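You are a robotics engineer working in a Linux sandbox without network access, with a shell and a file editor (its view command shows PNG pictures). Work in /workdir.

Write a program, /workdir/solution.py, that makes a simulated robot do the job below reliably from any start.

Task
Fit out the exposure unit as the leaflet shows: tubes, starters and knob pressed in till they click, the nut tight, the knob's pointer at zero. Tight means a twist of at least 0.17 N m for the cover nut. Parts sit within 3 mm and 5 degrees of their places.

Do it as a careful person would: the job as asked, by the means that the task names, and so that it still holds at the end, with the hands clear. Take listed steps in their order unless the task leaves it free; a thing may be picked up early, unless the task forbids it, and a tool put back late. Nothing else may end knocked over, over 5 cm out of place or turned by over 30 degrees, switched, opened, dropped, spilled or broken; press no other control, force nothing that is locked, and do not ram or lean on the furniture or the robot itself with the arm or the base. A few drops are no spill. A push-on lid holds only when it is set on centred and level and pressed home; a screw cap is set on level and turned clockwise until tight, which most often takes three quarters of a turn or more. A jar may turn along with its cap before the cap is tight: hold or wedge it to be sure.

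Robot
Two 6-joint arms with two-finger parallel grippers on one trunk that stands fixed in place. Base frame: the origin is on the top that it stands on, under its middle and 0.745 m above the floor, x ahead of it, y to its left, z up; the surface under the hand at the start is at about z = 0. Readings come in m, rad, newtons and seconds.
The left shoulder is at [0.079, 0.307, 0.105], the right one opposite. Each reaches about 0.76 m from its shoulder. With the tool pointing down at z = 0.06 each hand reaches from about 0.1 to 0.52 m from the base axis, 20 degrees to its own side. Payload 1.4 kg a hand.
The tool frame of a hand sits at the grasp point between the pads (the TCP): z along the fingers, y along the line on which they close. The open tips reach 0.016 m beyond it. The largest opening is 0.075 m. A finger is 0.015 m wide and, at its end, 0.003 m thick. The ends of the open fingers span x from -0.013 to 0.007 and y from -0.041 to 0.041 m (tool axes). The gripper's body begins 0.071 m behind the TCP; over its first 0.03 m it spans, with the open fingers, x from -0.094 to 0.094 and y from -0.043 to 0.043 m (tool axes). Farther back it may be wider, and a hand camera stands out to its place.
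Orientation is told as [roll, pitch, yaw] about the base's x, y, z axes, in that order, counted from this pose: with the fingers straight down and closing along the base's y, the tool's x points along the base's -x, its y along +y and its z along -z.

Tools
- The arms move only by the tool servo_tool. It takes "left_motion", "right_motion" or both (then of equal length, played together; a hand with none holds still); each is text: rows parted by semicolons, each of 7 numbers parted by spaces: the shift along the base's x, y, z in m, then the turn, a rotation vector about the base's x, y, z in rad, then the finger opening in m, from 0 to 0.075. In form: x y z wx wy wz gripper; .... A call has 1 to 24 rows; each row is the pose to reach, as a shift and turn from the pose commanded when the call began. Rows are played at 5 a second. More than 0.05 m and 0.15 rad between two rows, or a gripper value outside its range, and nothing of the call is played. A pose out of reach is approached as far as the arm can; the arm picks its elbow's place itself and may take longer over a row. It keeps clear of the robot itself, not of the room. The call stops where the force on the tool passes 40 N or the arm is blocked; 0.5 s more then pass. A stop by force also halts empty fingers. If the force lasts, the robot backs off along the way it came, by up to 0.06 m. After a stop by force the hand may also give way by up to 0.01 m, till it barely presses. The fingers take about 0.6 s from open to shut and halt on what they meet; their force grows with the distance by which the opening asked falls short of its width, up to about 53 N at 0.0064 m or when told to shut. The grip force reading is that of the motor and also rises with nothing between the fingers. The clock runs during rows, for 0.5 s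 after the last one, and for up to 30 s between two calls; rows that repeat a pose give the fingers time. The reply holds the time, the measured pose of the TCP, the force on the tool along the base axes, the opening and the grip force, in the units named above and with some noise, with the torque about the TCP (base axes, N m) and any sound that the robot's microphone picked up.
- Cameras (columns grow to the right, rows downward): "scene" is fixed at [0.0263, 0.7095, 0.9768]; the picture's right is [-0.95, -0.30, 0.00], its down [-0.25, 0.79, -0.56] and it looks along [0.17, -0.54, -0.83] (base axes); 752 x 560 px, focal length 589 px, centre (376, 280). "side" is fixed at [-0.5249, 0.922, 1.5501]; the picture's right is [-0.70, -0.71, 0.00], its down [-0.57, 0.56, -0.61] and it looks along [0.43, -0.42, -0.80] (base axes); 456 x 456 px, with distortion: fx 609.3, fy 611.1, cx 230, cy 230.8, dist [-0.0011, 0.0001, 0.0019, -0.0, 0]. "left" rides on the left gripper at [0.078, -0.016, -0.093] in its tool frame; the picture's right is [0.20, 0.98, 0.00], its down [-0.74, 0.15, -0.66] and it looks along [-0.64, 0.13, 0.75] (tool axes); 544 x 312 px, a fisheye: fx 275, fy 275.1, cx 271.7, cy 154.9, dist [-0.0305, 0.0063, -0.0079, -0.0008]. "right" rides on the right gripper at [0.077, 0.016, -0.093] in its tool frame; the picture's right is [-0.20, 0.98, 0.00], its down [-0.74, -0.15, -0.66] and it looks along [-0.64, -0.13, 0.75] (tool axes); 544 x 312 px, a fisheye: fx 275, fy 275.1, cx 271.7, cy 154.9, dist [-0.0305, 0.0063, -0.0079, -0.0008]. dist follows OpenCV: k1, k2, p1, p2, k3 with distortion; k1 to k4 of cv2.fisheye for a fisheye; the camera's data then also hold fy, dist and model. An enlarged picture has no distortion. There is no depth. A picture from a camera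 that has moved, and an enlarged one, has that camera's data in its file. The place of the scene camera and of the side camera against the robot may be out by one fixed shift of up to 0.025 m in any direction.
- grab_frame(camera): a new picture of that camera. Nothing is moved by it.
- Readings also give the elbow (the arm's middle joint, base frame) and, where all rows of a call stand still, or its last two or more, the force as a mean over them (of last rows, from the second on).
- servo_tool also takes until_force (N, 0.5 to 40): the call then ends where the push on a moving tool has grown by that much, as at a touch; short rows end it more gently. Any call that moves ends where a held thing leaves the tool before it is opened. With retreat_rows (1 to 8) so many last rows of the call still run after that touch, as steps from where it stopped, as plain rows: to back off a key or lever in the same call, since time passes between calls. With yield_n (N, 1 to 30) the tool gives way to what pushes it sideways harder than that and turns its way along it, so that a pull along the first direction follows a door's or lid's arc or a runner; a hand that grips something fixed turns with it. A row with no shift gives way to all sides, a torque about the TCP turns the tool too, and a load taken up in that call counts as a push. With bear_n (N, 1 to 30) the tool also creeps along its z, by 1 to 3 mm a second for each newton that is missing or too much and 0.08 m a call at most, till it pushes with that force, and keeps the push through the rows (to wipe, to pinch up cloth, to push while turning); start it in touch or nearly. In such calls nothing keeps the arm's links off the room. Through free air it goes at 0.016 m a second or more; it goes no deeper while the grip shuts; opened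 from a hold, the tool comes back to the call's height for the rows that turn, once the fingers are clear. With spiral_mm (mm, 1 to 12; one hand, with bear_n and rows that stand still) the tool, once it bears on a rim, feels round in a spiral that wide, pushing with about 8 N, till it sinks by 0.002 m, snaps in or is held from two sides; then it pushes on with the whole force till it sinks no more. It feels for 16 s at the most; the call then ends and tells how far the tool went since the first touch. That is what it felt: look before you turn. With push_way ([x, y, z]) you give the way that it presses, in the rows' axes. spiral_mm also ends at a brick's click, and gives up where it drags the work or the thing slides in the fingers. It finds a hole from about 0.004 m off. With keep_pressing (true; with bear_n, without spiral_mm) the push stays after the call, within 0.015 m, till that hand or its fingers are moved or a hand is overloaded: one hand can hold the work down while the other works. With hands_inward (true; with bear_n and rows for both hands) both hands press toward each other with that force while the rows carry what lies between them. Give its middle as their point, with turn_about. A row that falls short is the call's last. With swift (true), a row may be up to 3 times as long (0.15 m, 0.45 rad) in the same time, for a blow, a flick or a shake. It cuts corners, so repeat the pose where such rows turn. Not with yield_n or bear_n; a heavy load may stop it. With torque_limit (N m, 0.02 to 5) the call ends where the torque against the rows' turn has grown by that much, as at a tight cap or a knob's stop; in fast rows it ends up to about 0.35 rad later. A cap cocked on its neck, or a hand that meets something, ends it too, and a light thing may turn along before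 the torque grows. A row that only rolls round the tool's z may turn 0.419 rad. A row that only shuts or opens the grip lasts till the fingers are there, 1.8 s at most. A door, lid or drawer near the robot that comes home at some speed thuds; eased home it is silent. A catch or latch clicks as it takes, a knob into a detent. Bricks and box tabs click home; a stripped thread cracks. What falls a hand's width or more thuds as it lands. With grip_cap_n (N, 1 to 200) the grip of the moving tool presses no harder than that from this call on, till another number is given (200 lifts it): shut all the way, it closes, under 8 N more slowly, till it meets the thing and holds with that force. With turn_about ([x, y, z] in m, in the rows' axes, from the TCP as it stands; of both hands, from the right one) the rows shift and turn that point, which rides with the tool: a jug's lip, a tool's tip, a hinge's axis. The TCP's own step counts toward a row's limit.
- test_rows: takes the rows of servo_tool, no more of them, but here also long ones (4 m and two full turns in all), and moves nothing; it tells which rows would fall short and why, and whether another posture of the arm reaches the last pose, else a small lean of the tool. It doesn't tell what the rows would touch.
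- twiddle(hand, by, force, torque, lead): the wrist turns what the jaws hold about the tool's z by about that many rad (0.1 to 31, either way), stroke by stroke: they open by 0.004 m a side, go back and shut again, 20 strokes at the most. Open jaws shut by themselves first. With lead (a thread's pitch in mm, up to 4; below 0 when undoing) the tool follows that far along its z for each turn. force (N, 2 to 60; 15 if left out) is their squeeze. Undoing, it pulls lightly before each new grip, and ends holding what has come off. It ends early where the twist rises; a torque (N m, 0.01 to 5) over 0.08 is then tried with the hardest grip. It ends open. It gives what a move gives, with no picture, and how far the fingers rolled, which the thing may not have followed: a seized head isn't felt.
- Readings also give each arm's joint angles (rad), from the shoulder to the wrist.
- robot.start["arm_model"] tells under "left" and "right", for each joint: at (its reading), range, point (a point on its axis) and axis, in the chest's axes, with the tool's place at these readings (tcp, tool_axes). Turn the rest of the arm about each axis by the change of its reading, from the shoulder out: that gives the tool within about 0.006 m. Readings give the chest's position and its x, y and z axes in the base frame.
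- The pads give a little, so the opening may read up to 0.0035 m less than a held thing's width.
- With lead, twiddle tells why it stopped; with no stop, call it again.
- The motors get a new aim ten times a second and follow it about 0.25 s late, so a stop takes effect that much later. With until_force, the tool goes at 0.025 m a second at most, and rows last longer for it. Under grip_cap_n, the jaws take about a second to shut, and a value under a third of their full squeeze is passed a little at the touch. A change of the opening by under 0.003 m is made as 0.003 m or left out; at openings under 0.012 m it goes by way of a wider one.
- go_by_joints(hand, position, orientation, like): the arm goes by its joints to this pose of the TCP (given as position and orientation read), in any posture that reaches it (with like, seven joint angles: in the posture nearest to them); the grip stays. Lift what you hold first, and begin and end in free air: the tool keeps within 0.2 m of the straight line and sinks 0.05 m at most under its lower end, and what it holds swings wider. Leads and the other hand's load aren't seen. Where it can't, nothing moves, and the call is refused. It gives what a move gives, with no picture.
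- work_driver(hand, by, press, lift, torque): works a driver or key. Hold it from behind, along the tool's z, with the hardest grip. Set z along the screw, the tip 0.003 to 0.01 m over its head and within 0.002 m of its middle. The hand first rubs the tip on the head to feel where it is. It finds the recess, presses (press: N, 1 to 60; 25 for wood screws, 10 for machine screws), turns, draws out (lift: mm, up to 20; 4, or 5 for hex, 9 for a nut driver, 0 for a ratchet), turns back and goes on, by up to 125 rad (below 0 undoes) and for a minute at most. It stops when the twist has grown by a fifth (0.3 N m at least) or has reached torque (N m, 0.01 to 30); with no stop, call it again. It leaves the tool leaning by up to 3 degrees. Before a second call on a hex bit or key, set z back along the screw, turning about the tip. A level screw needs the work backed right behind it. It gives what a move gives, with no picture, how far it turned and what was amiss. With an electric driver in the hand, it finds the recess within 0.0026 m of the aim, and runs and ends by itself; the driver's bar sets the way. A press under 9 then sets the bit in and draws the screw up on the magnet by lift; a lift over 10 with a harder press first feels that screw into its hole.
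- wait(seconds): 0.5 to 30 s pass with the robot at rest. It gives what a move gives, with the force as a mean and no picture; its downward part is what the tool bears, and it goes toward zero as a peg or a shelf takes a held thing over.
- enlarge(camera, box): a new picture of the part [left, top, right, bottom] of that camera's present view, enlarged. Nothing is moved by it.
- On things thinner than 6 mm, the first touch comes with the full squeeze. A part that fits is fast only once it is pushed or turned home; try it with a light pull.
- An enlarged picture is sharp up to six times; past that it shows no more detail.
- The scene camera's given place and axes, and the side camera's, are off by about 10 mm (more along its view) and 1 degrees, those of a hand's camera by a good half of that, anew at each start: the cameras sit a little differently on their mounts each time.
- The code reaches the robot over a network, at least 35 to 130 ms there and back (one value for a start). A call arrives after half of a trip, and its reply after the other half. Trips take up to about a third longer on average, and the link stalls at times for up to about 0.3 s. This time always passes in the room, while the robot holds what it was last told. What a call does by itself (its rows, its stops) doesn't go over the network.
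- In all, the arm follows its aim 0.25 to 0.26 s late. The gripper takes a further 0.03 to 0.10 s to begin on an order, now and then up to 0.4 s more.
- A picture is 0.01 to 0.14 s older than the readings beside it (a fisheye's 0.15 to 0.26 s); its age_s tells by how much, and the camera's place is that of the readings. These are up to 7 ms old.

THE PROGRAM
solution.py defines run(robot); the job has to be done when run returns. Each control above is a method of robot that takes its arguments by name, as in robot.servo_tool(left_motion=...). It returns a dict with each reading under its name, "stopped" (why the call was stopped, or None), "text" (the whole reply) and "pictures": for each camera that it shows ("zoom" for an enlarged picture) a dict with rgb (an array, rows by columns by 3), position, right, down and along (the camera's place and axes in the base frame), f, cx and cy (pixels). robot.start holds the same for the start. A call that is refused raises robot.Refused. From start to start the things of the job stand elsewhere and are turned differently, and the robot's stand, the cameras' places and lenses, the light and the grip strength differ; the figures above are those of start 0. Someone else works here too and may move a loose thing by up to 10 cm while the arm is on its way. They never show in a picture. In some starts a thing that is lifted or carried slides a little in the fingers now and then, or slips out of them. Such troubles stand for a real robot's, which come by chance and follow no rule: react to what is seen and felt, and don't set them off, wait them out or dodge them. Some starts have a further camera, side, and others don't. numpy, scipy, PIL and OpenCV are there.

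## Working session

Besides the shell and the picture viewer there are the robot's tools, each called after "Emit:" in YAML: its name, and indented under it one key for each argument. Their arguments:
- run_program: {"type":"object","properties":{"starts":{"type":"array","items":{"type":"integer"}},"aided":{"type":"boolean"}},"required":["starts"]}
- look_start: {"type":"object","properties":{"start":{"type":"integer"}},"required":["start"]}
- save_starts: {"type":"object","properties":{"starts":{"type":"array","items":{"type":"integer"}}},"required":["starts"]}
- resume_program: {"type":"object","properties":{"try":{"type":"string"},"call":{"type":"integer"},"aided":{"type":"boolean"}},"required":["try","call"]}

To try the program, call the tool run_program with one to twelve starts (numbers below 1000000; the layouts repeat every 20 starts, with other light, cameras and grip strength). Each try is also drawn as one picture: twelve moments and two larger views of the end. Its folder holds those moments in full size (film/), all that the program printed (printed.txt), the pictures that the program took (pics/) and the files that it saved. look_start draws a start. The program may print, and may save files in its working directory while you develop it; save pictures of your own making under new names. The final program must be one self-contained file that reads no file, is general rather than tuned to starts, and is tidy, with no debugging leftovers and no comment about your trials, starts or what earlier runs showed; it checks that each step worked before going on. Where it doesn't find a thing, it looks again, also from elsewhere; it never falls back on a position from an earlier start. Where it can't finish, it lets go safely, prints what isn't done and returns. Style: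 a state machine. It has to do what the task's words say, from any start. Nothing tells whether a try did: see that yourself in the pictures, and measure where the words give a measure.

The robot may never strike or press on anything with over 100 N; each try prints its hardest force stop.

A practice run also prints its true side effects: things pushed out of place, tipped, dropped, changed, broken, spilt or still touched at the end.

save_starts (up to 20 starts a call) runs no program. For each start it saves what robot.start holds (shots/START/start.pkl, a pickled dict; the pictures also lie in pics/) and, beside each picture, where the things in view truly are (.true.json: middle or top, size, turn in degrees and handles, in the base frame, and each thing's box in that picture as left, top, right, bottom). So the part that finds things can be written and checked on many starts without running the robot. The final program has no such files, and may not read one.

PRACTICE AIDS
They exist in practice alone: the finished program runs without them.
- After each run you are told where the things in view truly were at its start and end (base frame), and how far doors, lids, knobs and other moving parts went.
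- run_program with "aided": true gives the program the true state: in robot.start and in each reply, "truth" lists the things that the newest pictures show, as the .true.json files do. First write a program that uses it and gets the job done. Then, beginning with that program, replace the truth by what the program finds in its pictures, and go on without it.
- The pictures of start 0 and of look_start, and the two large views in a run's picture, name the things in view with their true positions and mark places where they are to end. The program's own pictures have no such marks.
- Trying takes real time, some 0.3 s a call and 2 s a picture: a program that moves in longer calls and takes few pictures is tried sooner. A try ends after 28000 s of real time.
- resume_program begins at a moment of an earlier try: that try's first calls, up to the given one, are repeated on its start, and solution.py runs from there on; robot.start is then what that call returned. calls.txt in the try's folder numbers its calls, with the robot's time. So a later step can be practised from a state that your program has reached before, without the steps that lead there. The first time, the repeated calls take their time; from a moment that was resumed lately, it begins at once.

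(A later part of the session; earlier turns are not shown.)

```bash
cd /workdir; wc -l src/*.py *.py; cat src/a_base.py src/b_vision.py
```

```text
   102 src/a_base.py
   304 src/b_vision.py
   157 src/c_models.py
    77 src/d_linkage.py
    43 src/dev.py
    73 src/devtail.py
   217 src/e_arm.py
   144 src/f_plan.py
   122 src/g_skills.py
    36 src/kin.py
    34 calib_unit.py
    38 calib_unit2.py
    60 devlib.py
    34 err1.py
    16 err2.py
    42 err3.py
    24 exp1.py
    33 exp2.py
    34 exp3.py
    19 exp4.py
    26 exp5.py
    70 expA.py
    25 expB.py
    19 expcommon.py
    14 mont.py
  1254 solution.py
    11 t1.py
    14 t2.py
    14 t3.py
    52 t4.py
    31 t5.py
    10 t6.py
    37 tp.py
  3186 total
import itertools
import re

import cv2
import numpy as np
from scipy import ndimage
from scipy.spatial.transform import Rotation

# ---------------------------------------------------------------- rigid motions

DEG = np.pi / 180
EX, EY, EZ = np.eye(3)
DOWN = np.diag([-1.0, 1.0, -1.0])
norm = np.linalg.norm


def rot(v):
    return cv2.Rodrigues(np.asarray(v, float))[0]


def rotvec(R):
    return Rotation.from_matrix(R).as_rotvec()


def unit(v):
    return v / (norm(v, axis=-1, keepdims=True) + 1e-12)


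def wrap(angle, period=2 * np.pi):
    return (angle + period / 2) % period - period / 2


def pose(p=(0, 0, 0), R=None, yaw=0.0):
    T = np.eye(4)
    T[:3, :3] = rot(EZ * yaw) if R is None else R
    T[:3, 3] = p
    return T


def inv(T):
    return np.linalg.inv(T)


def apply(T, P):
    return np.asarray(P, float) @ T[:3, :3].T + T[:3, 3]


def apply_all(poses, P):
    return P @ np.swapaxes(poses[:, :3, :3], 1, 2) + poses[:, None, :3, 3]


def raised(T, height):
    return pose(EZ * height) @ T


def moved(T, shift=(0, 0, 0), turn=(0, 0, 0)):
    """T shifted, and turned about its own origin, along the axes of the outer frame."""
    return pose(T[:3, 3] + shift, rot(turn) @ T[:3, :3])


def spins(count):
    return np.array([pose(yaw=2 * np.pi * k / count) for k in range(count)])


def combine(A, B):
    return (A[:, None] @ B[None]).reshape(-1, 4, 4)


def gap(A, B):
    """The shift and turn that take pose B to pose A."""
    return np.r_[A[:3, 3] - B[:3, 3], rotvec(A[:3, :3] @ B[:3, :3].T)]


def yaw_of(T):
    return np.arctan2(T[1, 0], T[0, 0])


def squared_up(R):
    u, _, v = np.linalg.svd(R)
    return u @ v


def turn_onto(a, b):
    """The shortest rotation that takes direction a to direction b."""
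    axis = np.cross(a, b)
    return rot(unit(axis) * np.arctan2(norm(axis), a @ b))


def spread(shift, turn, R=np.eye(3)):
    """Covariance of a pose from its deviations (m, degrees) along the axes R."""
    S = np.r_[np.broadcast_to(shift, 3), np.broadcast_to(turn, 3) * DEG]
    B = np.kron(np.eye(2), R)
    return B @ np.diag(S ** 2) @ B.T


def lever(arm):
    """Maps a shift and turn at one point to those of a point that lies `arm` from it."""
    B = np.eye(6)
    B[:3, 3:] = np.cross(np.eye(3), arm).T
    return B


# ---------------------------------------------------------------- pictures and model fitting

GROUND, BLUE, WHITE, BLACK, STEEL, GREEN, RED, BRASS, VIOLET, HAND = range(10)
PAINT = np.array([(150, 138, 118), (65, 90, 125), (235, 230, 222), (50, 50, 50), (150, 148, 145), (45, 140, 75),
                  (205, 40, 40), (175, 125, 25), (180, 165, 220), (50, 50, 50)], float)
CHANNELS = np.array([[1 / 3, 1 / 3, 1 / 3], [-1, 0, 1], [-0.6, 1.2, -0.6]])


class View:
    """A picture with its camera. `T` is the camera's pose as far as it is known."""

    def __init__(self, picture):
        self.rgb = np.asarray(picture["rgb"])
        axes = np.array([picture["right"], picture["down"], picture["along"]], float).T
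        self.T = pose(picture["position"], squared_up(axes))
        self.f = np.array([picture["f"], picture.get("fy", picture["f"])], float)
        self.c = np.array([picture["cx"], picture["cy"]], float) - 0.5
        self.k = np.array(picture["dist"], float) if picture.get("model") == "fisheye" else None
        self.size = np.array(self.rgb.shape[1::-1])
        self.channels = (self.rgb.astype(np.float32) @ CHANNELS.T).astype(np.float32)
        self.cover = []
        self.slopes = {}

    def bend(self, angle):
        return angle * (1 + sum(k * angle ** (2 * i + 2) for i, k in enumerate(self.k)))

    def project(self, P):
        X = (P - self.T[:3, 3]) @ self.T[:3, :3]
        if self.k is None:
            return X[..., :2] / np.maximum(X[..., 2:], 1e-4) * self.f + self.c
        r = norm(X[..., :2], axis=-1, keepdims=True) + 1e-12
        return X[..., :2] / r * self.bend(np.minimum(np.arctan2(r, X[..., 2:]), 1.4)) * self.f + self.c

    def rays(self, uv):
        m = (np.asarray(uv, float) - self.c) / self.f
        if self.k is not None:
            r = norm(m, axis=-1, keepdims=True) + 1e-12
            angles = np.linspace(0, 1.4, 200)
            m = m / r * np.tan(np.interp(r, self.bend(angles), angles))
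        return unit(np.concatenate([m, np.ones_like(m[..., :1])], -1)) @ self.T[:3, :3].T

    def on_level(self, uv, z):
        """Where the rays through these pixels meet the level plane at height z."""
        d = self.rays(uv)
        return self.T[:3, 3] + d * ((z - self.T[2, 3]) / np.minimum(d[..., 2:], -1e-3))

    def inside(self, uv, margin=3):
        ok = np.all((uv >= margin) & (uv <= self.size - 1 - margin), axis=-1)
        if self.k is not None:
            ok &= norm((uv - self.c) / self.f, axis=-1) < 0.98
        return ok

    def pixel_size(self, p):
        return norm(p - self.T[:3, 3], axis=-1) / self.f[0]

    def slope(self, blur):
        """Colour gradients (rows, columns, direction, channel), scaled to read as the height of a step."""
        if blur not in self.slopes:
            soft = cv2.GaussianBlur(self.channels, (0, 0), blur)
            both = [cv2.Sobel(soft, cv2.CV_32F, dx, 1 - dx, ksize=1) for dx in (1, 0)]
            self.slopes = {blur: np.stack(both, 2) * (1.25 * blur)}
        return self.slopes[blur]


def box(x0, x1, y0, y1, z0, z1, paint):
    return wedge(z0, (x0, x1, y0, y1), z1, (x0, x1, y0, y1), paint)


def wedge(z0, section0, z1, section1, paint):
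    """The block between two level rectangles (x0, x1, y0, y1): its eight corners and its paint."""
    levels = sorted([(z0, section0), (z1, section1)])
    return [(x, y, z) for z, s in levels for x in sorted(s[:2]) for y in sorted(s[2:])], paint


class Shape:
    """A rigid model made of blocks and of rounds along z (x, y, radius, bore, z0, z1, paint)."""

    FACES = np.array([(0, 1, 2), (4, 6, 5), (0, 4, 1), (2, 3, 6), (0, 2, 4), (1, 5, 3)])
    EDGES = np.array([(a, a | bit) for a in range(8) for bit in (1, 2, 4) if not a & bit])

    def __init__(self, blocks=(), rounds=()):
        self.corners = np.array([corners for corners, _ in blocks], float).reshape(-1, 8, 3)
        self.paints = np.array([paint for _, paint in blocks], int)
        self.rounds = np.array(rounds, float).reshape(-1, 7)
        a, b, c = (self.corners[:, self.FACES[:, k]] for k in range(3))
        self.normals = unit(np.cross(b - a, c - a))
        self.offsets = (self.normals * a).sum(2)
        self.points = self.edges(np.zeros(3), lambda at: np.full(len(at), 0.004))[0]
        self.lo, self.hi = self.points.min(0), self.points.max(0)
        ring = spins(12)[:, :3, 0]
        self.pieces = [*self.corners, *[np.vstack([(x, y, z) + r * ring for z in zs]) for x, y, r, _, *zs, _ in self.rounds]]

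    def contains(self, P, margin):
        """Which of the points lie in the shape grown by the margin."""
        x, y, r, _, z0, z1, _ = self.rounds.T
        in_block = (np.einsum("...i,kfi->...kf", P, self.normals) < self.offsets + margin).all(-1).any(-1)
        X, Y, Z = np.moveaxis(P[..., None], -2, 0)
        return in_block | ((np.hypot(X - x, Y - y) < r + margin) & (Z > z0 - margin) & (Z < z1 + margin)).any(-1)

    @staticmethod
    def passing(eye, d, centres, radii):
        """The pairs of a ray and a ball that it passes through."""
        to = centres - eye
        return np.nonzero((to ** 2).sum(1) - (d @ to.T) ** 2 < radii ** 2)

    def block_hits(self, eye, d):
        centres = self.corners.mean(1)
        ray, k = self.passing(eye, d, centres, norm(self.corners - centres[:, None], axis=2).max(1))
        rate = np.einsum("pfi,pi->pf", self.normals[k], d[ray])
        t = (self.offsets - self.normals @ eye)[k] / np.where(rate == 0, 1e-12, rate)
        enter = np.where(rate < 0, t, -np.inf)
        hit = enter.max(1) <= np.where(rate < 0, np.inf, t).min(1)
        ray, k, enter = ray[hit], k[hit], enter[hit]
        yield ray, enter.max(1), self.paints[k], self.normals[k, enter.argmax(1)]

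    def round_hits(self, eye, d):
        x, y, r, _, z0, z1, _ = self.rounds.T
        ray, k = self.passing(eye, d, np.c_[x, y, (z0 + z1) / 2], np.hypot(r, (z1 - z0) / 2))
        x, y, r, bore, z0, z1, paint = self.rounds[k].T
        flat, rise, e = d[ray] * (1, 1, 0), d[ray, 2] + 1e-12, np.c_[eye[0] - x, eye[1] - y, 0 * x]
        a, b = (flat ** 2).sum(1) + 1e-12, (flat * e).sum(1)
        for radius, side in ((r, 1), (bore, -1)):
            root = b * b - a * ((e * e).sum(1) - radius ** 2)
            t = (-b - side * np.sqrt(np.abs(root))) / a
            hit = (root > 0) & (eye[2] + t * rise > z0) & (eye[2] + t * rise < z1)
            yield ray[hit], t[hit], paint[hit], side * unit(e + t[:, None] * flat)[hit]
        t = (np.where(rise < 0, z1, z0) - eye[2]) / rise
        off = norm(e + t[:, None] * flat, axis=1)
        hit = (off < r) & (off >= bore)
        yield ray[hit], t[hit], paint[hit], -np.sign(rise[hit])[:, None] * EZ

    def hits(self, eye, d):
        """All that the rays d from eye meet: the ray's number, depth, paint and surface normal."""
        if len(self.corners):
            yield from self.block_hits(eye, d)
        if len(self.rounds):
            yield from self.round_hits(eye, d)

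    def edges(self, eye, step):
        """Points and directions on all that may show as an edge from eye; step(points) gives their spacing."""
        lines, P, D = [self.corners[:, self.EDGES].reshape(-1, 2, 3)], [], []
        for x, y, r, bore, z0, z1, _ in self.rounds:
            for radius, z in itertools.product((r, bore)[:1 + (bore > 0)], (z0, z1)):
                count = np.clip(2 * np.pi * radius / step(np.array([[x, y, z]]))[0], 8, 48)
                a = np.linspace(0, 2 * np.pi, int(count), endpoint=False)
                P.append(np.c_[x + radius * np.cos(a), y + radius * np.sin(a), np.full(len(a), z)])
                D.append(np.c_[-np.sin(a), np.cos(a), 0 * a])
            e = eye[:2] - (x, y)
            for side in (-1, 1):
                a = np.arctan2(e[1], e[0]) + side * np.arccos(r / max(norm(e), r))
                lines.append([[(x + r * np.cos(a), y + r * np.sin(a), z) for z in (z0, z1)]])
        start, end = np.concatenate(lines).transpose(1, 0, 2)
        counts = np.minimum(np.rint(norm(end - start, axis=1) / step((start + end) / 2)), 90).astype(int)
        line = np.repeat(np.arange(len(counts)), counts)
        share = (np.arange(len(line)) - (counts.cumsum() - counts)[line] + 0.5) / counts[line]
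        P.append(start[line] + share[:, None] * (end - start)[line])
        D.append(unit(end - start)[line])
        return np.vstack(P), np.vstack(D)


def cast(bodies, eye, d):
    """Depth, paint and surface normal of what the rays d from eye meet first among the (shape, pose) pairs."""
    depth, paint, normal = np.full(len(d), np.inf), np.zeros(len(d), int), np.tile(EZ, (len(d), 1))
    for shape, T in bodies:
        for ray, t, colour, n in shape.hits(apply(inv(T), eye), d @ T[:3, :3]):
            nearer = np.flatnonzero((t > 0) & (t < depth[ray]))
            k = nearer[np.argsort(-t[nearer])]
            depth[ray[k]], paint[ray[k]], normal[ray[k]] = t[k], colour[k], n[k] @ T[:3, :3].T
    return depth, paint, normal


class Outline:
    """The edge points of a shape that a view shows, with the change of colour to expect across each."""

    def __init__(self, view, shape, T, others=(), spacing=7, clip=True):
        eye = view.T[:3, 3]
        P, D = shape.edges(apply(inv(T), eye), lambda at: spacing * view.pixel_size(apply(T, at)))
        W = apply(T, P)
        uv = view.project(W)
        along = (view.project(W + 1e-4 * D @ T[:3, :3].T) - uv) / 1e-4
        reach = norm(W - eye, axis=1)
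        keep = ((W - eye) @ view.T[:3, 2] > 0.02) & (norm(along, axis=1) * reach > 0.25 * view.f[0])
        self.total = int(keep.sum())
        if clip:
            keep &= view.inside(uv)
        P, uv, reach, n = P[keep], uv[keep], reach[keep], unit(along[keep]) @ [[0, 1], [-1, 0]]
        bodies = [(shape, T), *others, *view.cover]
        pixel, rays = reach / view.f[0], [view.rays(uv + s * n) for s in (-0.3, 0.3)]
        (ta, pa, na), (tb, pb, nb) = (cast(bodies, eye, d) for d in rays)
        behind = (np.minimum([ta, tb], 9) - reach) / pixel
        touch = (np.abs(behind * (np.array(rays) * [na, nb]).sum(2)) < 1) & (np.abs(behind) < 25)
        seen = touch.any(0) & (touch | (behind > -2.5)).all(0) & (pa != HAND) & (pb != HAND)
        keep = seen & ((pa != pb) | ((na * nb).sum(1) < 0.6) | (~touch & (behind > 10)).any(0))
        _, first = np.unique(np.round(P * 5000), axis=0, return_index=True)
        keep &= np.isin(np.arange(len(P)), first)
        self.view, self.P, self.n = view, P[keep], n[keep]
        pa, pb, na, nb = pa[keep], pb[keep], na[keep], nb[keep]
        a, b = (PAINT[p] * (0.55 + 0.45 * np.maximum(m[:, 2:], 0)) @ CHANNELS.T for p, m in ((pa, na), (pb, nb)))
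        change = b - a
        vague = ((pa == GROUND) | (pb == GROUND)) & (pa != BLACK) & (pb != BLACK)
        change[vague, 0] *= 0.25
        self.signed = (norm(change, axis=1) > 28) & (pa != STEEL) & (pb != STEEL) & ((pa != pb) | (pa == WHITE))
        self.change = unit(change)
        self.weight = np.where(self.signed, 1.0, 0.6)

    def response(self, step):
        """How much the colour steps (points, ..., channel) look like each point's edge, from 0 to 1."""
        extra = (slice(None),) + (None,) * (step.ndim - 2)
        size = np.where(self.signed[extra], np.maximum((step * self.change[extra]).sum(-1), 0), norm(step, axis=-1))
        return size ** 2 / (size ** 2 + np.where(self.signed, 22.0, 14.0)[extra] ** 2), size

    def score(self, T, shifts, blur):
        """The mean response with the shape at T moved by each of the shifts."""
        uv = self.view.project(apply(T, self.P)[:, None] + shifts[None])
        u, v = np.moveaxis(np.clip(np.rint(uv), 0, self.view.size - 1).astype(int), -1, 0)
        slope = self.view.slope(blur)[v, u]
        step = slope[:, :, 0] * self.n[:, :1, None] + slope[:, :, 1] * self.n[:, 1:, None]
        good = np.where(self.view.inside(uv), self.response(step)[0], 0.25)
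        return self.weight @ good / max(self.weight.sum(), 8)

    def candidates(self, T, width):
        """Edges found across each point within `width` pixels: their offsets and strengths."""
        uv = self.view.project(apply(T, self.P))
        s = np.arange(-width - 2.0, width + 2.1, 0.5)
        across = uv[:, None] + s[None, :, None] * self.n[:, None]
        tangent = (self.n @ [[0, -1], [1, 0]])[:, None]
        colour = sum(cv2.remap(self.view.channels, (across + t * tangent).astype(np.float32), None, cv2.INTER_LINEAR,
                               borderMode=cv2.BORDER_REPLICATE) for t in (-2, -1, 0, 1, 2)) / 5
        good, size = self.response(ndimage.gaussian_filter1d(colour, 1.6, axis=1, order=1) * 6.0)
        left, middle, right = size[:, :-2], size[:, 1:-1], size[:, 2:]
        peak = (middle > left) & (middle >= right)
        offset = s[1:-1] + 0.25 * (left - right) / np.where(peak, left - 2 * middle + right, -1e9)
        return offset, np.where(peak, good[:, 1:-1], 0)

    def jacobian(self, T):
        W = apply(T, self.P)
        uv = self.view.project(W)
        push = np.stack([((self.view.project(W + 1e-5 * e) - uv) * self.n).sum(1) / 1e-5 for e in np.eye(3)], 1)
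        return np.c_[push, np.cross(W - T[:3, 3], push)]


class Fit:
    """A shape's pose refined on the edges in some views, from a guess T with covariance `prior`."""

    def __init__(self, views, shape, T, prior, others=(), widths=(12, 6, 3, 1.5, 1), spacing=7, centre=None):
        belief = np.linalg.inv(prior + 1e-12 * np.eye(6))
        centre = T if centre is None else centre
        self.T, self.cov, self.support, self.points = T, prior, 0.0, 0
        for width in widths:
            outlines = [o for o in (Outline(v, shape, self.T, others, spacing) for v in views) if len(o.P)]
            if not outlines:
                self.support, self.points = 0.0, 0
                return
            found = [o.candidates(self.T, int(np.ceil(2.5 * width))) for o in outlines]
            offset, strength = (np.vstack(part) for part in zip(*found))
            J = np.vstack([o.jacobian(self.T) for o in outlines])
            weight = np.concatenate([o.weight for o in outlines])
            drift, step = gap(self.T, centre), np.zeros(6)
            for sigma in width * np.array([1, 1, 0.8, 0.8, 0.6, 0.6]):
                near = strength * np.exp(-0.5 * ((offset - (J @ step)[:, None]) / sigma) ** 2)
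                sure = near.sum(1)
                target = (near * offset).sum(1) / (sure + 1e-9)
                w = weight * sure / (sure + 0.25) / (sigma + 0.5) ** 2 * min(1.0, 80 / len(J))
                H = J.T @ (J * w[:, None]) + belief
                step = np.linalg.solve(H, J.T @ (w * target) - belief @ drift)
            self.T, self.cov = moved(self.T, step[:3], step[3:]), np.linalg.inv(H)
            close = strength * np.exp(-0.5 * ((offset - (J @ step)[:, None]) / 1.5) ** 2)
            self.support, self.points = float(weight @ close.max(1) / weight.sum()), len(J)


def search(view, shape, poses, shifts, blur, others=(), keep=1, spacing=10):
    """The best few of all poses combined with all shifts, each with its score."""
    found = []
    for T in poses:
        outline = Outline(view, shape, T, others, spacing, clip=False)
        if len(outline.P):
            scores = np.concatenate([outline.score(T, part, blur) for part in np.array_split(shifts, 1 + len(shifts) // 800)])
            found.append((scores.max(), moved(T, shifts[scores.argmax()])))
    return sorted(found, key=lambda entry: -entry[0])[:keep]


def grid(reach, step, a=EX, b=EY):
    """Shifts that fill a disc in the plane of a and b."""
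    ticks = np.arange(-np.ceil(reach / step), np.ceil(reach / step) + 1) * step
    return np.array([u * a + v * b for u in ticks for v in ticks if np.hypot(u, v) <= reach + step / 2])


def locate(view, shape, T, cov, others=(), tries=14):
    """The best fit of a shape that is expected at T with covariance cov; it searches first if the doubt is wide."""
    P = apply(T, shape.points)
    shown = P[view.inside(view.project(P))]
    middle = (shown if len(shown) else P).mean(0)
    pixel, arm = view.pixel_size(middle), lever(middle - T[:3, 3])[:3]
    across = view.T[:3, :2].T @ arm
    doubt = np.sqrt(np.linalg.eigvalsh(across @ cov @ across.T).max()) / pixel
    if doubt < 6:
        return Fit([view], shape, T, cov, others, widths=(max(doubt, 3), 3, 1.5, 1))
    steps = np.random.default_rng(1).multivariate_normal(np.zeros(6), cov, tries) * (np.arange(tries) > 0)[:, None]
    steps -= steps @ across.T @ np.linalg.solve(across @ cov @ across.T, across @ cov)
    blur = float(np.clip(np.rint(doubt / 8), 2, 6))
    shifts = grid(2.8 * doubt * pixel, 1.5 * blur * pixel, *view.T[:3, :2].T)
    found = search(view, shape, [moved(T, step[:3], step[3:]) for step in steps], shifts, blur, others, keep=3)
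    fits = [Fit([view], shape, start, cov, others, widths=(8, 5, 3, 1.5, 1), centre=T) for _, start in found or [(0, T)]]
    return max(fits, key=lambda fit: fit.support)
```

```bash
cd /workdir; cat src/c_models.py src/d_linkage.py
```

```text
# ---------------------------------------------------------------- the kit and the hand
# The world frame is the unit's: its origin is the unit's middle on the board's top, x points away from the robot.

TABLE = -0.009
FLOOR, RIM, LEDGE = 0.006, 0.055, 0.047
LAMP_BAY, TIMER_BAY = 0.041, -0.122
HOLDERS, SOCKETS = (-0.067, -0.029, 0.029, 0.067), (-0.069, -0.024, 0.024, 0.069)


def unit_shape():
    blocks = [box(-0.1, 0.1, -0.165, 0.165, 0, FLOOR, BLUE), box(-0.096, 0.096, -0.083, -0.079, FLOOR, RIM, BLUE),
              box(-0.096, 0.096, -0.079, -0.074, FLOOR, LEDGE, BLUE), box(-0.096, 0.096, 0.156, 0.161, FLOOR, LEDGE, BLUE)]
    for s in (-1, 1):
        blocks += [box(s * 0.096, s * 0.1, -0.165, 0.165, 0, RIM, BLUE), box(-0.1, 0.1, s * 0.161, s * 0.165, 0, RIM, BLUE),
                   box(s * 0.089, s * 0.096, -0.161, -0.083, FLOOR, LEDGE, BLUE)]
        mouth, end, back = LAMP_BAY + s * np.array([0.094, 0.1073, 0.112])
        for x in HOLDERS:
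            blocks += [box(x - 0.012, x + 0.012, mouth, back, FLOOR, 0.0194, WHITE),
                       box(x - 0.012, x + 0.012, end, back, FLOOR, 0.0318, WHITE)]
            blocks += [box(x + k * 0.0085, x + k * 0.012, mouth, back, FLOOR, 0.0318, WHITE) for k in (-1, 1)]
    rounds = [(0, TIMER_BAY, 0.003, 0, FLOOR, 0.066, STEEL)]
    for x in SOCKETS:
        rounds += [(x, TIMER_BAY, 0.0145, 0.0111, FLOOR, 0.016, WHITE), (x, TIMER_BAY, 0.0111, 0, FLOOR, 0.008, WHITE)]
    return Shape(blocks, rounds)


UNIT = unit_shape()

TIP, FRONT = 0.016, 0.006
FINGER = [(0, 0.0113, 0, 0.0029), (0.0243, 0.0325, 0.0004, 0.0066), (0.044, 0.0498, 0.0016, 0.013),
          (0.058, 0.07, 0.002, 0.019), (0.066, 0.098, 0.0025, 0.0235), (0.085, 0.098, 0.0025, 0.024)]
MOUNT = pose((0.0773, -0.016, -0.093), rot((-0.5995, -0.488, 1.3037)))


def hand_shape(opening, shown=0, slack=0.0):
    """The hand in the tool frame, grown by `slack`; the `shown` pieces nearest to the tips count as a model to fit.

    FINGER lists a finger's sections: height over the tip, width, inner face and outer face."""
    blocks = [box(-0.092, 0.012, -0.052, 0.052, -0.095, -0.066, HAND)]
    for side in (-1, 1):
        cuts = [(TIP - h + slack, (FRONT - width - slack, FRONT + h / 60 + slack, side * (opening / 2 + inner - slack),
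                                   side * (opening / 2 + outer + slack))) for h, width, inner, outer in FINGER]
        blocks += [wedge(*a, *b, BLACK if k < shown else HAND) for k, (a, b) in enumerate(zip(cuts, cuts[1:]))]
    return Shape(blocks)


def hand_points(opening):
    """Points on the underside of the hand in the tool frame: those of the fingers, and those of the body."""
    h = np.r_[np.arange(0, 0.03, 0.003), np.arange(0.03, 0.07, 0.005)]
    width, inner, outer = (np.interp(h, *np.array(FINGER)[:, [0, k]].T) for k in (1, 2, 3))
    lines = [(0, inner), (1, inner), (0, outer), (0.5, outer), (1, outer)]
    fingers = [np.c_[FRONT - back * width, side * (opening / 2 + y), TIP - h] for back, y in lines for side in (-1, 1)]
    rail = itertools.product((-0.092, -0.06, -0.025, 0.012), np.linspace(-0.052, 0.052, 9), [-0.068])
    camera = itertools.product((0.066, 0.08), (-0.03, -0.015, 0, 0.015, 0.03), [-0.076])
    behind = itertools.product([0.094], (-0.03, -0.015, 0, 0.015, 0.03), [-0.092])
    return np.vstack(fingers), np.array([*rail, *camera, *behind, (0.03, 0, -0.1), (0.05, 0, -0.095)])


def grips(points, closing, approach, tilts, depth):
    """Tool poses that pinch at the points, with the tips `depth` past them, tilted about the closing direction."""
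    poses = []
    for point, y, tilt in itertools.product(points, (np.array(closing), -np.array(closing)), tilts):
        z = rot(y * tilt * DEG) @ approach
        poses.append(pose(point + z * (depth - TIP), np.c_[np.cross(y, z), y, z]))
    return np.array(poses)


class Kind:
    """A kind of part: its model, where it can be gripped, and where and how it goes into the unit.

    turns: the motions that leave the part as it is. entry: the height over its seat at which it first meets the unit.
    lift: the height from which it has to come straight down. press: the push that makes it click (N), if any."""

    def __init__(self, name, shape, grips, turns, seats, entry, lift, press=0.0, lean=35, drop=0.0, weight=0.2):
        self.name, self.shape, self.turns, self.seats = name, shape, turns, seats
        self.entry, self.lift, self.press, self.lean, self.drop = entry, lift, press, lean * DEG, drop
        self.weight, self.round = weight, len(turns) > 2
        self.radius = norm(shape.points, axis=1).max()
        free = [(G, width) for width, poses in grips for G in poses
                if not shape.contains(apply(G, np.vstack(hand_points(width + 0.004))), 0.0005).any()]
        self.grips, self.widths = (np.array(column) for column in zip(*free))

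    def nearest(self, T, other):
        """Of the poses that look just like T, the one nearest to the other."""
        if self.round:
            return pose(T[:3, 3], turn_onto(other[:3, 2], T[:3, 2]) @ other[:3, :3])
        return min(T @ self.turns, key=lambda turned: norm(gap(turned, other)[3:]))

    def tidy(self, T):
        """The pose of a round part with its x axis upward, so that its grips come out level."""
        if not self.round or abs(T[2, 2]) > 0.999:
            return T
        y = unit(np.cross(T[:3, 2], EZ))
        return pose(T[:3, 3], np.c_[np.cross(y, T[:3, 2]), y, T[:3, 2]])

    def resting(self, R, x, y, level):
        """The pose with this attitude in which the part just touches the level."""
        return pose((x, y, level - (self.shape.points @ R[2]).min()), R)


TILTS, STEEP = np.arange(-40, 41, 8), np.r_[-np.arange(46, 181, 7), np.arange(46, 181, 7)]
ALONG_Y, LYING = np.c_[EZ, EX, EY], np.c_[EZ, -EY, EX]


def round_grips(height):
    return np.vstack([grips([EZ * height], EY, -EZ, TILTS, 0.007), grips([EZ * height], EY, -EZ, STEEP, 0.005)])


REFLECTOR = Kind(
    "reflector",
    Shape([box(-0.0945, 0.0945, -0.0925, 0.0925, -0.012, -0.011, STEEL), box(-0.0018, 0.0018, -0.0925, 0.0925, -0.011, 0.0115, STEEL),
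           *[box(s * 0.093, s * 0.0945, -0.0925, 0.0925, -0.011, -0.0003, STEEL) for s in (-1, 1)]]),
    [(0.0036, grips([(0, y, 0.003) for y in (-0.04, -0.02, 0, 0.02, 0.04)], EX, -EZ, TILTS, 0.009))], spins(2),
    [pose((0, LAMP_BAY, FLOOR + 0.012))], entry=RIM - FLOOR, lift=0.06, weight=1.8)
TUBE = Kind(
    "tube",
    Shape(rounds=[(0, 0, 0.0077, 0, -0.098, 0.098, VIOLET), (0, 0, 0.0077, 0, -0.106, -0.098, STEEL), (0, 0, 0.0077, 0, 0.098, 0.106, STEEL)]),
    [(0.015, grips([EZ * z for z in (-0.048, 0, 0.048)], EY, -EX, TILTS, 0.007))],
    np.array([pose(R=rot(EX * flip) @ rot(EZ * roll)) for flip in (0, np.pi) for roll in (0, -0.15, 0.15)]),
    [pose((x, LAMP_BAY, 0.027), ALONG_Y) for x in HOLDERS], entry=0.0125, lift=0.04, press=20)
STARTER = Kind(
    "starter",
    Shape(rounds=[(0, 0, 0.0107, 0, -0.0175, 0.0034, WHITE), (0, 0, 0.0107, 0, 0.0034, 0.0105, GREEN), (0, 0, 0.0107, 0, 0.0105, 0.0175, WHITE)]),
    [(0.021, round_grips(0.01)), (0.035, grips([EZ * 0], EZ, -EX, TILTS, 0.004))], spins(24),
    [pose((x, TIMER_BAY, 0.0255)) for x in SOCKETS], entry=0.008, lift=0.045, press=20)
COVER = Kind(
    "timer cover",
    Shape([box(-0.095, 0.095, -0.038, 0.038, -0.013, -0.005, BLACK), box(0.03, 0.08, -0.0043, 0.0043, -0.005, 0.013, BLACK)],
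          [(-0.056, 0, 0.0027, 0, -0.005, 0.005, STEEL), (0, 0, 0.0033, 0, -0.005, -0.0049, STEEL)]),
    [(0.0086, grips([(x, 0, 0.005) for x in (0.038, 0.05)], EY, -EZ, TILTS, 0.007))], spins(1),
    [pose((0, TIMER_BAY, LEDGE + 0.013))], entry=0.019, lift=0.03, weight=1.2)
NUT = Kind(
    "nut",
    Shape(rounds=[(0, 0, 0.012, 0.0033, -0.003, 0.0082, BRASS), (0, 0, 0.0075, 0.0033, -0.0082, -0.003, BRASS)]),
    [(0.024, round_grips(0.003)), (0.0164, grips([EZ * 0], EZ, -EX, TILTS, 0.004))], spins(24),
    [pose((0, TIMER_BAY, RIM + 0.0082))], entry=0.011, lift=0.022, lean=1)
KNOB = Kind(
    "knob",
    Shape([box(0.002, 0.0135, -0.0014, 0.0014, 0.0087, 0.009, WHITE)], [(0, 0, 0.015, 0, -0.009, 0.0087, RED)]),
    [(0.03, combine(spins(24), grips([EZ * 0.002], EY, -EZ, TILTS, 0.006)[:len(TILTS)]))], spins(1),
    [pose((-0.056, TIMER_BAY, RIM + 0.009))], entry=0.01, lift=0.025, press=20)
PANE = Kind(
    "pane",
    Shape([box(s * 0.083, s * 0.095, -0.119, 0.119, -0.009, 0.0087, BLACK) for s in (-1, 1)]
          + [box(-0.083, 0.083, s * 0.107, s * 0.119, -0.009, 0.0087, BLACK) for s in (-1, 1)]),
    [(0.012, combine(spins(2), np.vstack([grips([(0.089, y, 0.003) for y in (-0.03, 0, 0.03)], EX, -EZ, TILTS, 0.006),
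                                          grips([(x, 0.113, 0.003) for x in (-0.03, 0, 0.03)], EY, -EZ, TILTS, 0.006)])))],
    spins(2), [pose((0, LAMP_BAY, LEDGE + 0.009))], entry=0.008, lift=0.025, drop=0.005, weight=2.0)
KINDS = (REFLECTOR, TUBE, STARTER, COVER, NUT, KNOB, PANE)

BOARD_EDGES = (-0.195, 0.375, -0.47, 0.47)
BOARD = Shape([box(*BOARD_EDGES, TABLE, 0, GROUND)])
LEAFLET = Shape([box(0.17 + h / 2, 0.37, -0.215, 0.215, 0, h + 0.055, HAND) for h in (0, 0.055, 0.11, 0.165, 0.22)])
WALLS = Shape([box(0.39, 0.5, -0.9, 1, 0, 1, HAND), box(-0.7, 0.5, -0.9, -0.68, 0, 1, HAND)])
TUBE_REST = Shape([box(-0.18, -0.04, y0, y1, 0, top, BLACK) for y0, y1, top in ((0.255, 0.395, 0.004), (0.255, 0.265, 0.018), (0.385, 0.395, 0.018))])
STAND = Shape([box(0.02, 0.1, y - 0.1, y + 0.1, 0, 0.022, HAND) for y in (-0.3, 0.3)],
              [(0, 0, 0.05, 0, 0, 0.3, HAND), *[(0.06, y, 0.055, 0, 0, 0.16, HAND) for y in (-0.3, 0.3)]])
# ---------------------------------------------------------------- arm geometry

class Linkage:
    """Closed-form kinematics of an arm, for one set of joint angles or for many at once.

    The right arm is the mirror image of the left one. Poses are in the robot's base frame."""

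    REACH, UPPER, FORE, WRIST, TOOL = 0.02, 0.264, np.array([-0.06, 0.245]), 0.074, np.array([0.044, 0, 0.1662])

    def __init__(self, model, chest, side):
        self.mirror = np.outer([1, side, 1, 1], [1, side, 1, 1])
        self.foot = (np.array([*model["point"][0][:2], model["point"][1][2]]) + chest) * (1, side, 1)
        self.low, self.high = np.array(model["range"])[[0, 1, 3, 4, 5, 6]].T
        self.side = side

    def frames(self, q):
        """For a left arm: a point on each joint's axis, those axes, and the tool's pose."""
        yaw, shoulder, elbow, wrist, swing, roll = np.moveaxis(np.asarray(q, float)[..., None], -2, 0)
        out = np.cos(yaw) * EX - np.sin(yaw) * EY
        across = np.cross(EZ, out)

        def pitched(angle):
            return np.cos(angle) * out - np.sin(angle) * EZ, np.sin(angle) * out + np.cos(angle) * EZ

        fore, hand = pitched(shoulder + elbow), pitched(shoulder + elbow + wrist)
        p2 = self.foot + self.REACH * out
        p3 = p2 + self.UPPER * pitched(shoulder)[1]
        p4 = p3 + self.FORE[0] * fore[0] + self.FORE[1] * fore[1]
        p5 = p4 + self.WRIST * hand[1]
        z = np.sin(swing) * hand[1] - np.cos(swing) * across
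        x = np.cos(roll) * hand[0] - np.sin(roll) * np.cross(z, hand[0])
        T = np.zeros(z.shape[:-1] + (4, 4))
        T[..., :3, :] = np.stack([x, np.cross(z, x), z, p5 + self.TOOL[0] * x + self.TOOL[2] * z], -1)
        T[..., 3, 3] = 1
        points = np.stack([self.foot + 0 * out, p2, p3, p4, p5, p5], -2)
        return points, np.stack([0 * out - EZ, across, across, across, -hand[0], -z], -2), T

    def forward(self, q):
        return self.frames(q)[2] * self.mirror

    def joints(self, q):
        """The places of the joints and their axes."""
        points, axes, _ = self.frames(q)
        return points * (1, self.side, 1), axes * (self.side, 1, self.side)

    def inverse(self, T):
        """The joint angles for tool poses T; not a number where a pose is out of reach."""
        T = T * self.mirror
        x, z = T[..., :3, 0], T[..., :3, 2]
        w = T[..., :3, 3] - self.TOOL[0] * x - self.TOOL[2] * z - self.foot
        out = unit(w * (1, 1, 0))
        across = np.cross(EZ, out)
        swing = np.arccos(np.clip(-(z * across).sum(-1), -1, 1))
        pitch = np.arctan2(-(z * out).sum(-1), -z[..., 2]) + np.pi
        rest = np.cos(pitch)[..., None] * out - np.sin(pitch)[..., None] * EZ
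        roll = np.arctan2(-(x * np.cross(z, rest)).sum(-1), (x * rest).sum(-1))
        r = (w * out).sum(-1) - self.REACH - self.WRIST * np.sin(pitch)
        h = w[..., 2] - self.WRIST * np.cos(pitch)
        fore = norm(self.FORE)
        cosine = (r * r + h * h - self.UPPER ** 2 - fore ** 2) / (2 * self.UPPER * fore)
        bend = np.arccos(np.where(np.abs(cosine) < 1, cosine, np.nan))
        shoulder = np.arctan2(r, h) - np.arctan2(fore * np.sin(bend), self.UPPER + fore * np.cos(bend))
        elbow = bend - np.arctan2(*self.FORE)
        return np.stack([np.arctan2(-out[..., 1], out[..., 0]), shoulder, elbow, pitch - shoulder - elbow, swing, roll], -1)

    def room(self, q):
        """How far the joint angles are from their limits and from the stretched elbow."""
        low = np.maximum(self.low, (-2.0, -1.3, 0.55, -1.5, 0.5, -3))
        return np.nan_to_num(np.minimum(q - low, self.high - q).min(-1), nan=-9.0)

    def weight_torques(self, q, force, point, own=1):
        """The torque about each joint from the arm's own weight and from a vertical force at a point of the tool."""
        points, axes, T = self.frames(q)
        p2, p3, p4, p5 = (points[..., k, :] for k in (1, 2, 3, 4))
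        masses = [(1, 1.0, (p2 + p3) / 2), (2, 0.9, (p3 + p4) / 2), (2, 0.45, p4), (3, 0.4, p5), (5, 0.9, p5 + 0.05 * T[..., :3, 2])]
        loads = [(last, -9.8 * kg * own * EZ, at) for last, kg, at in masses] + [(5, force, T[..., :3, :3] @ point + T[..., :3, 3])]
        return sum((axes * np.cross(at[..., None, :] - points, f)).sum(-1) * (np.arange(6) <= last) for last, f, at in loads)
```

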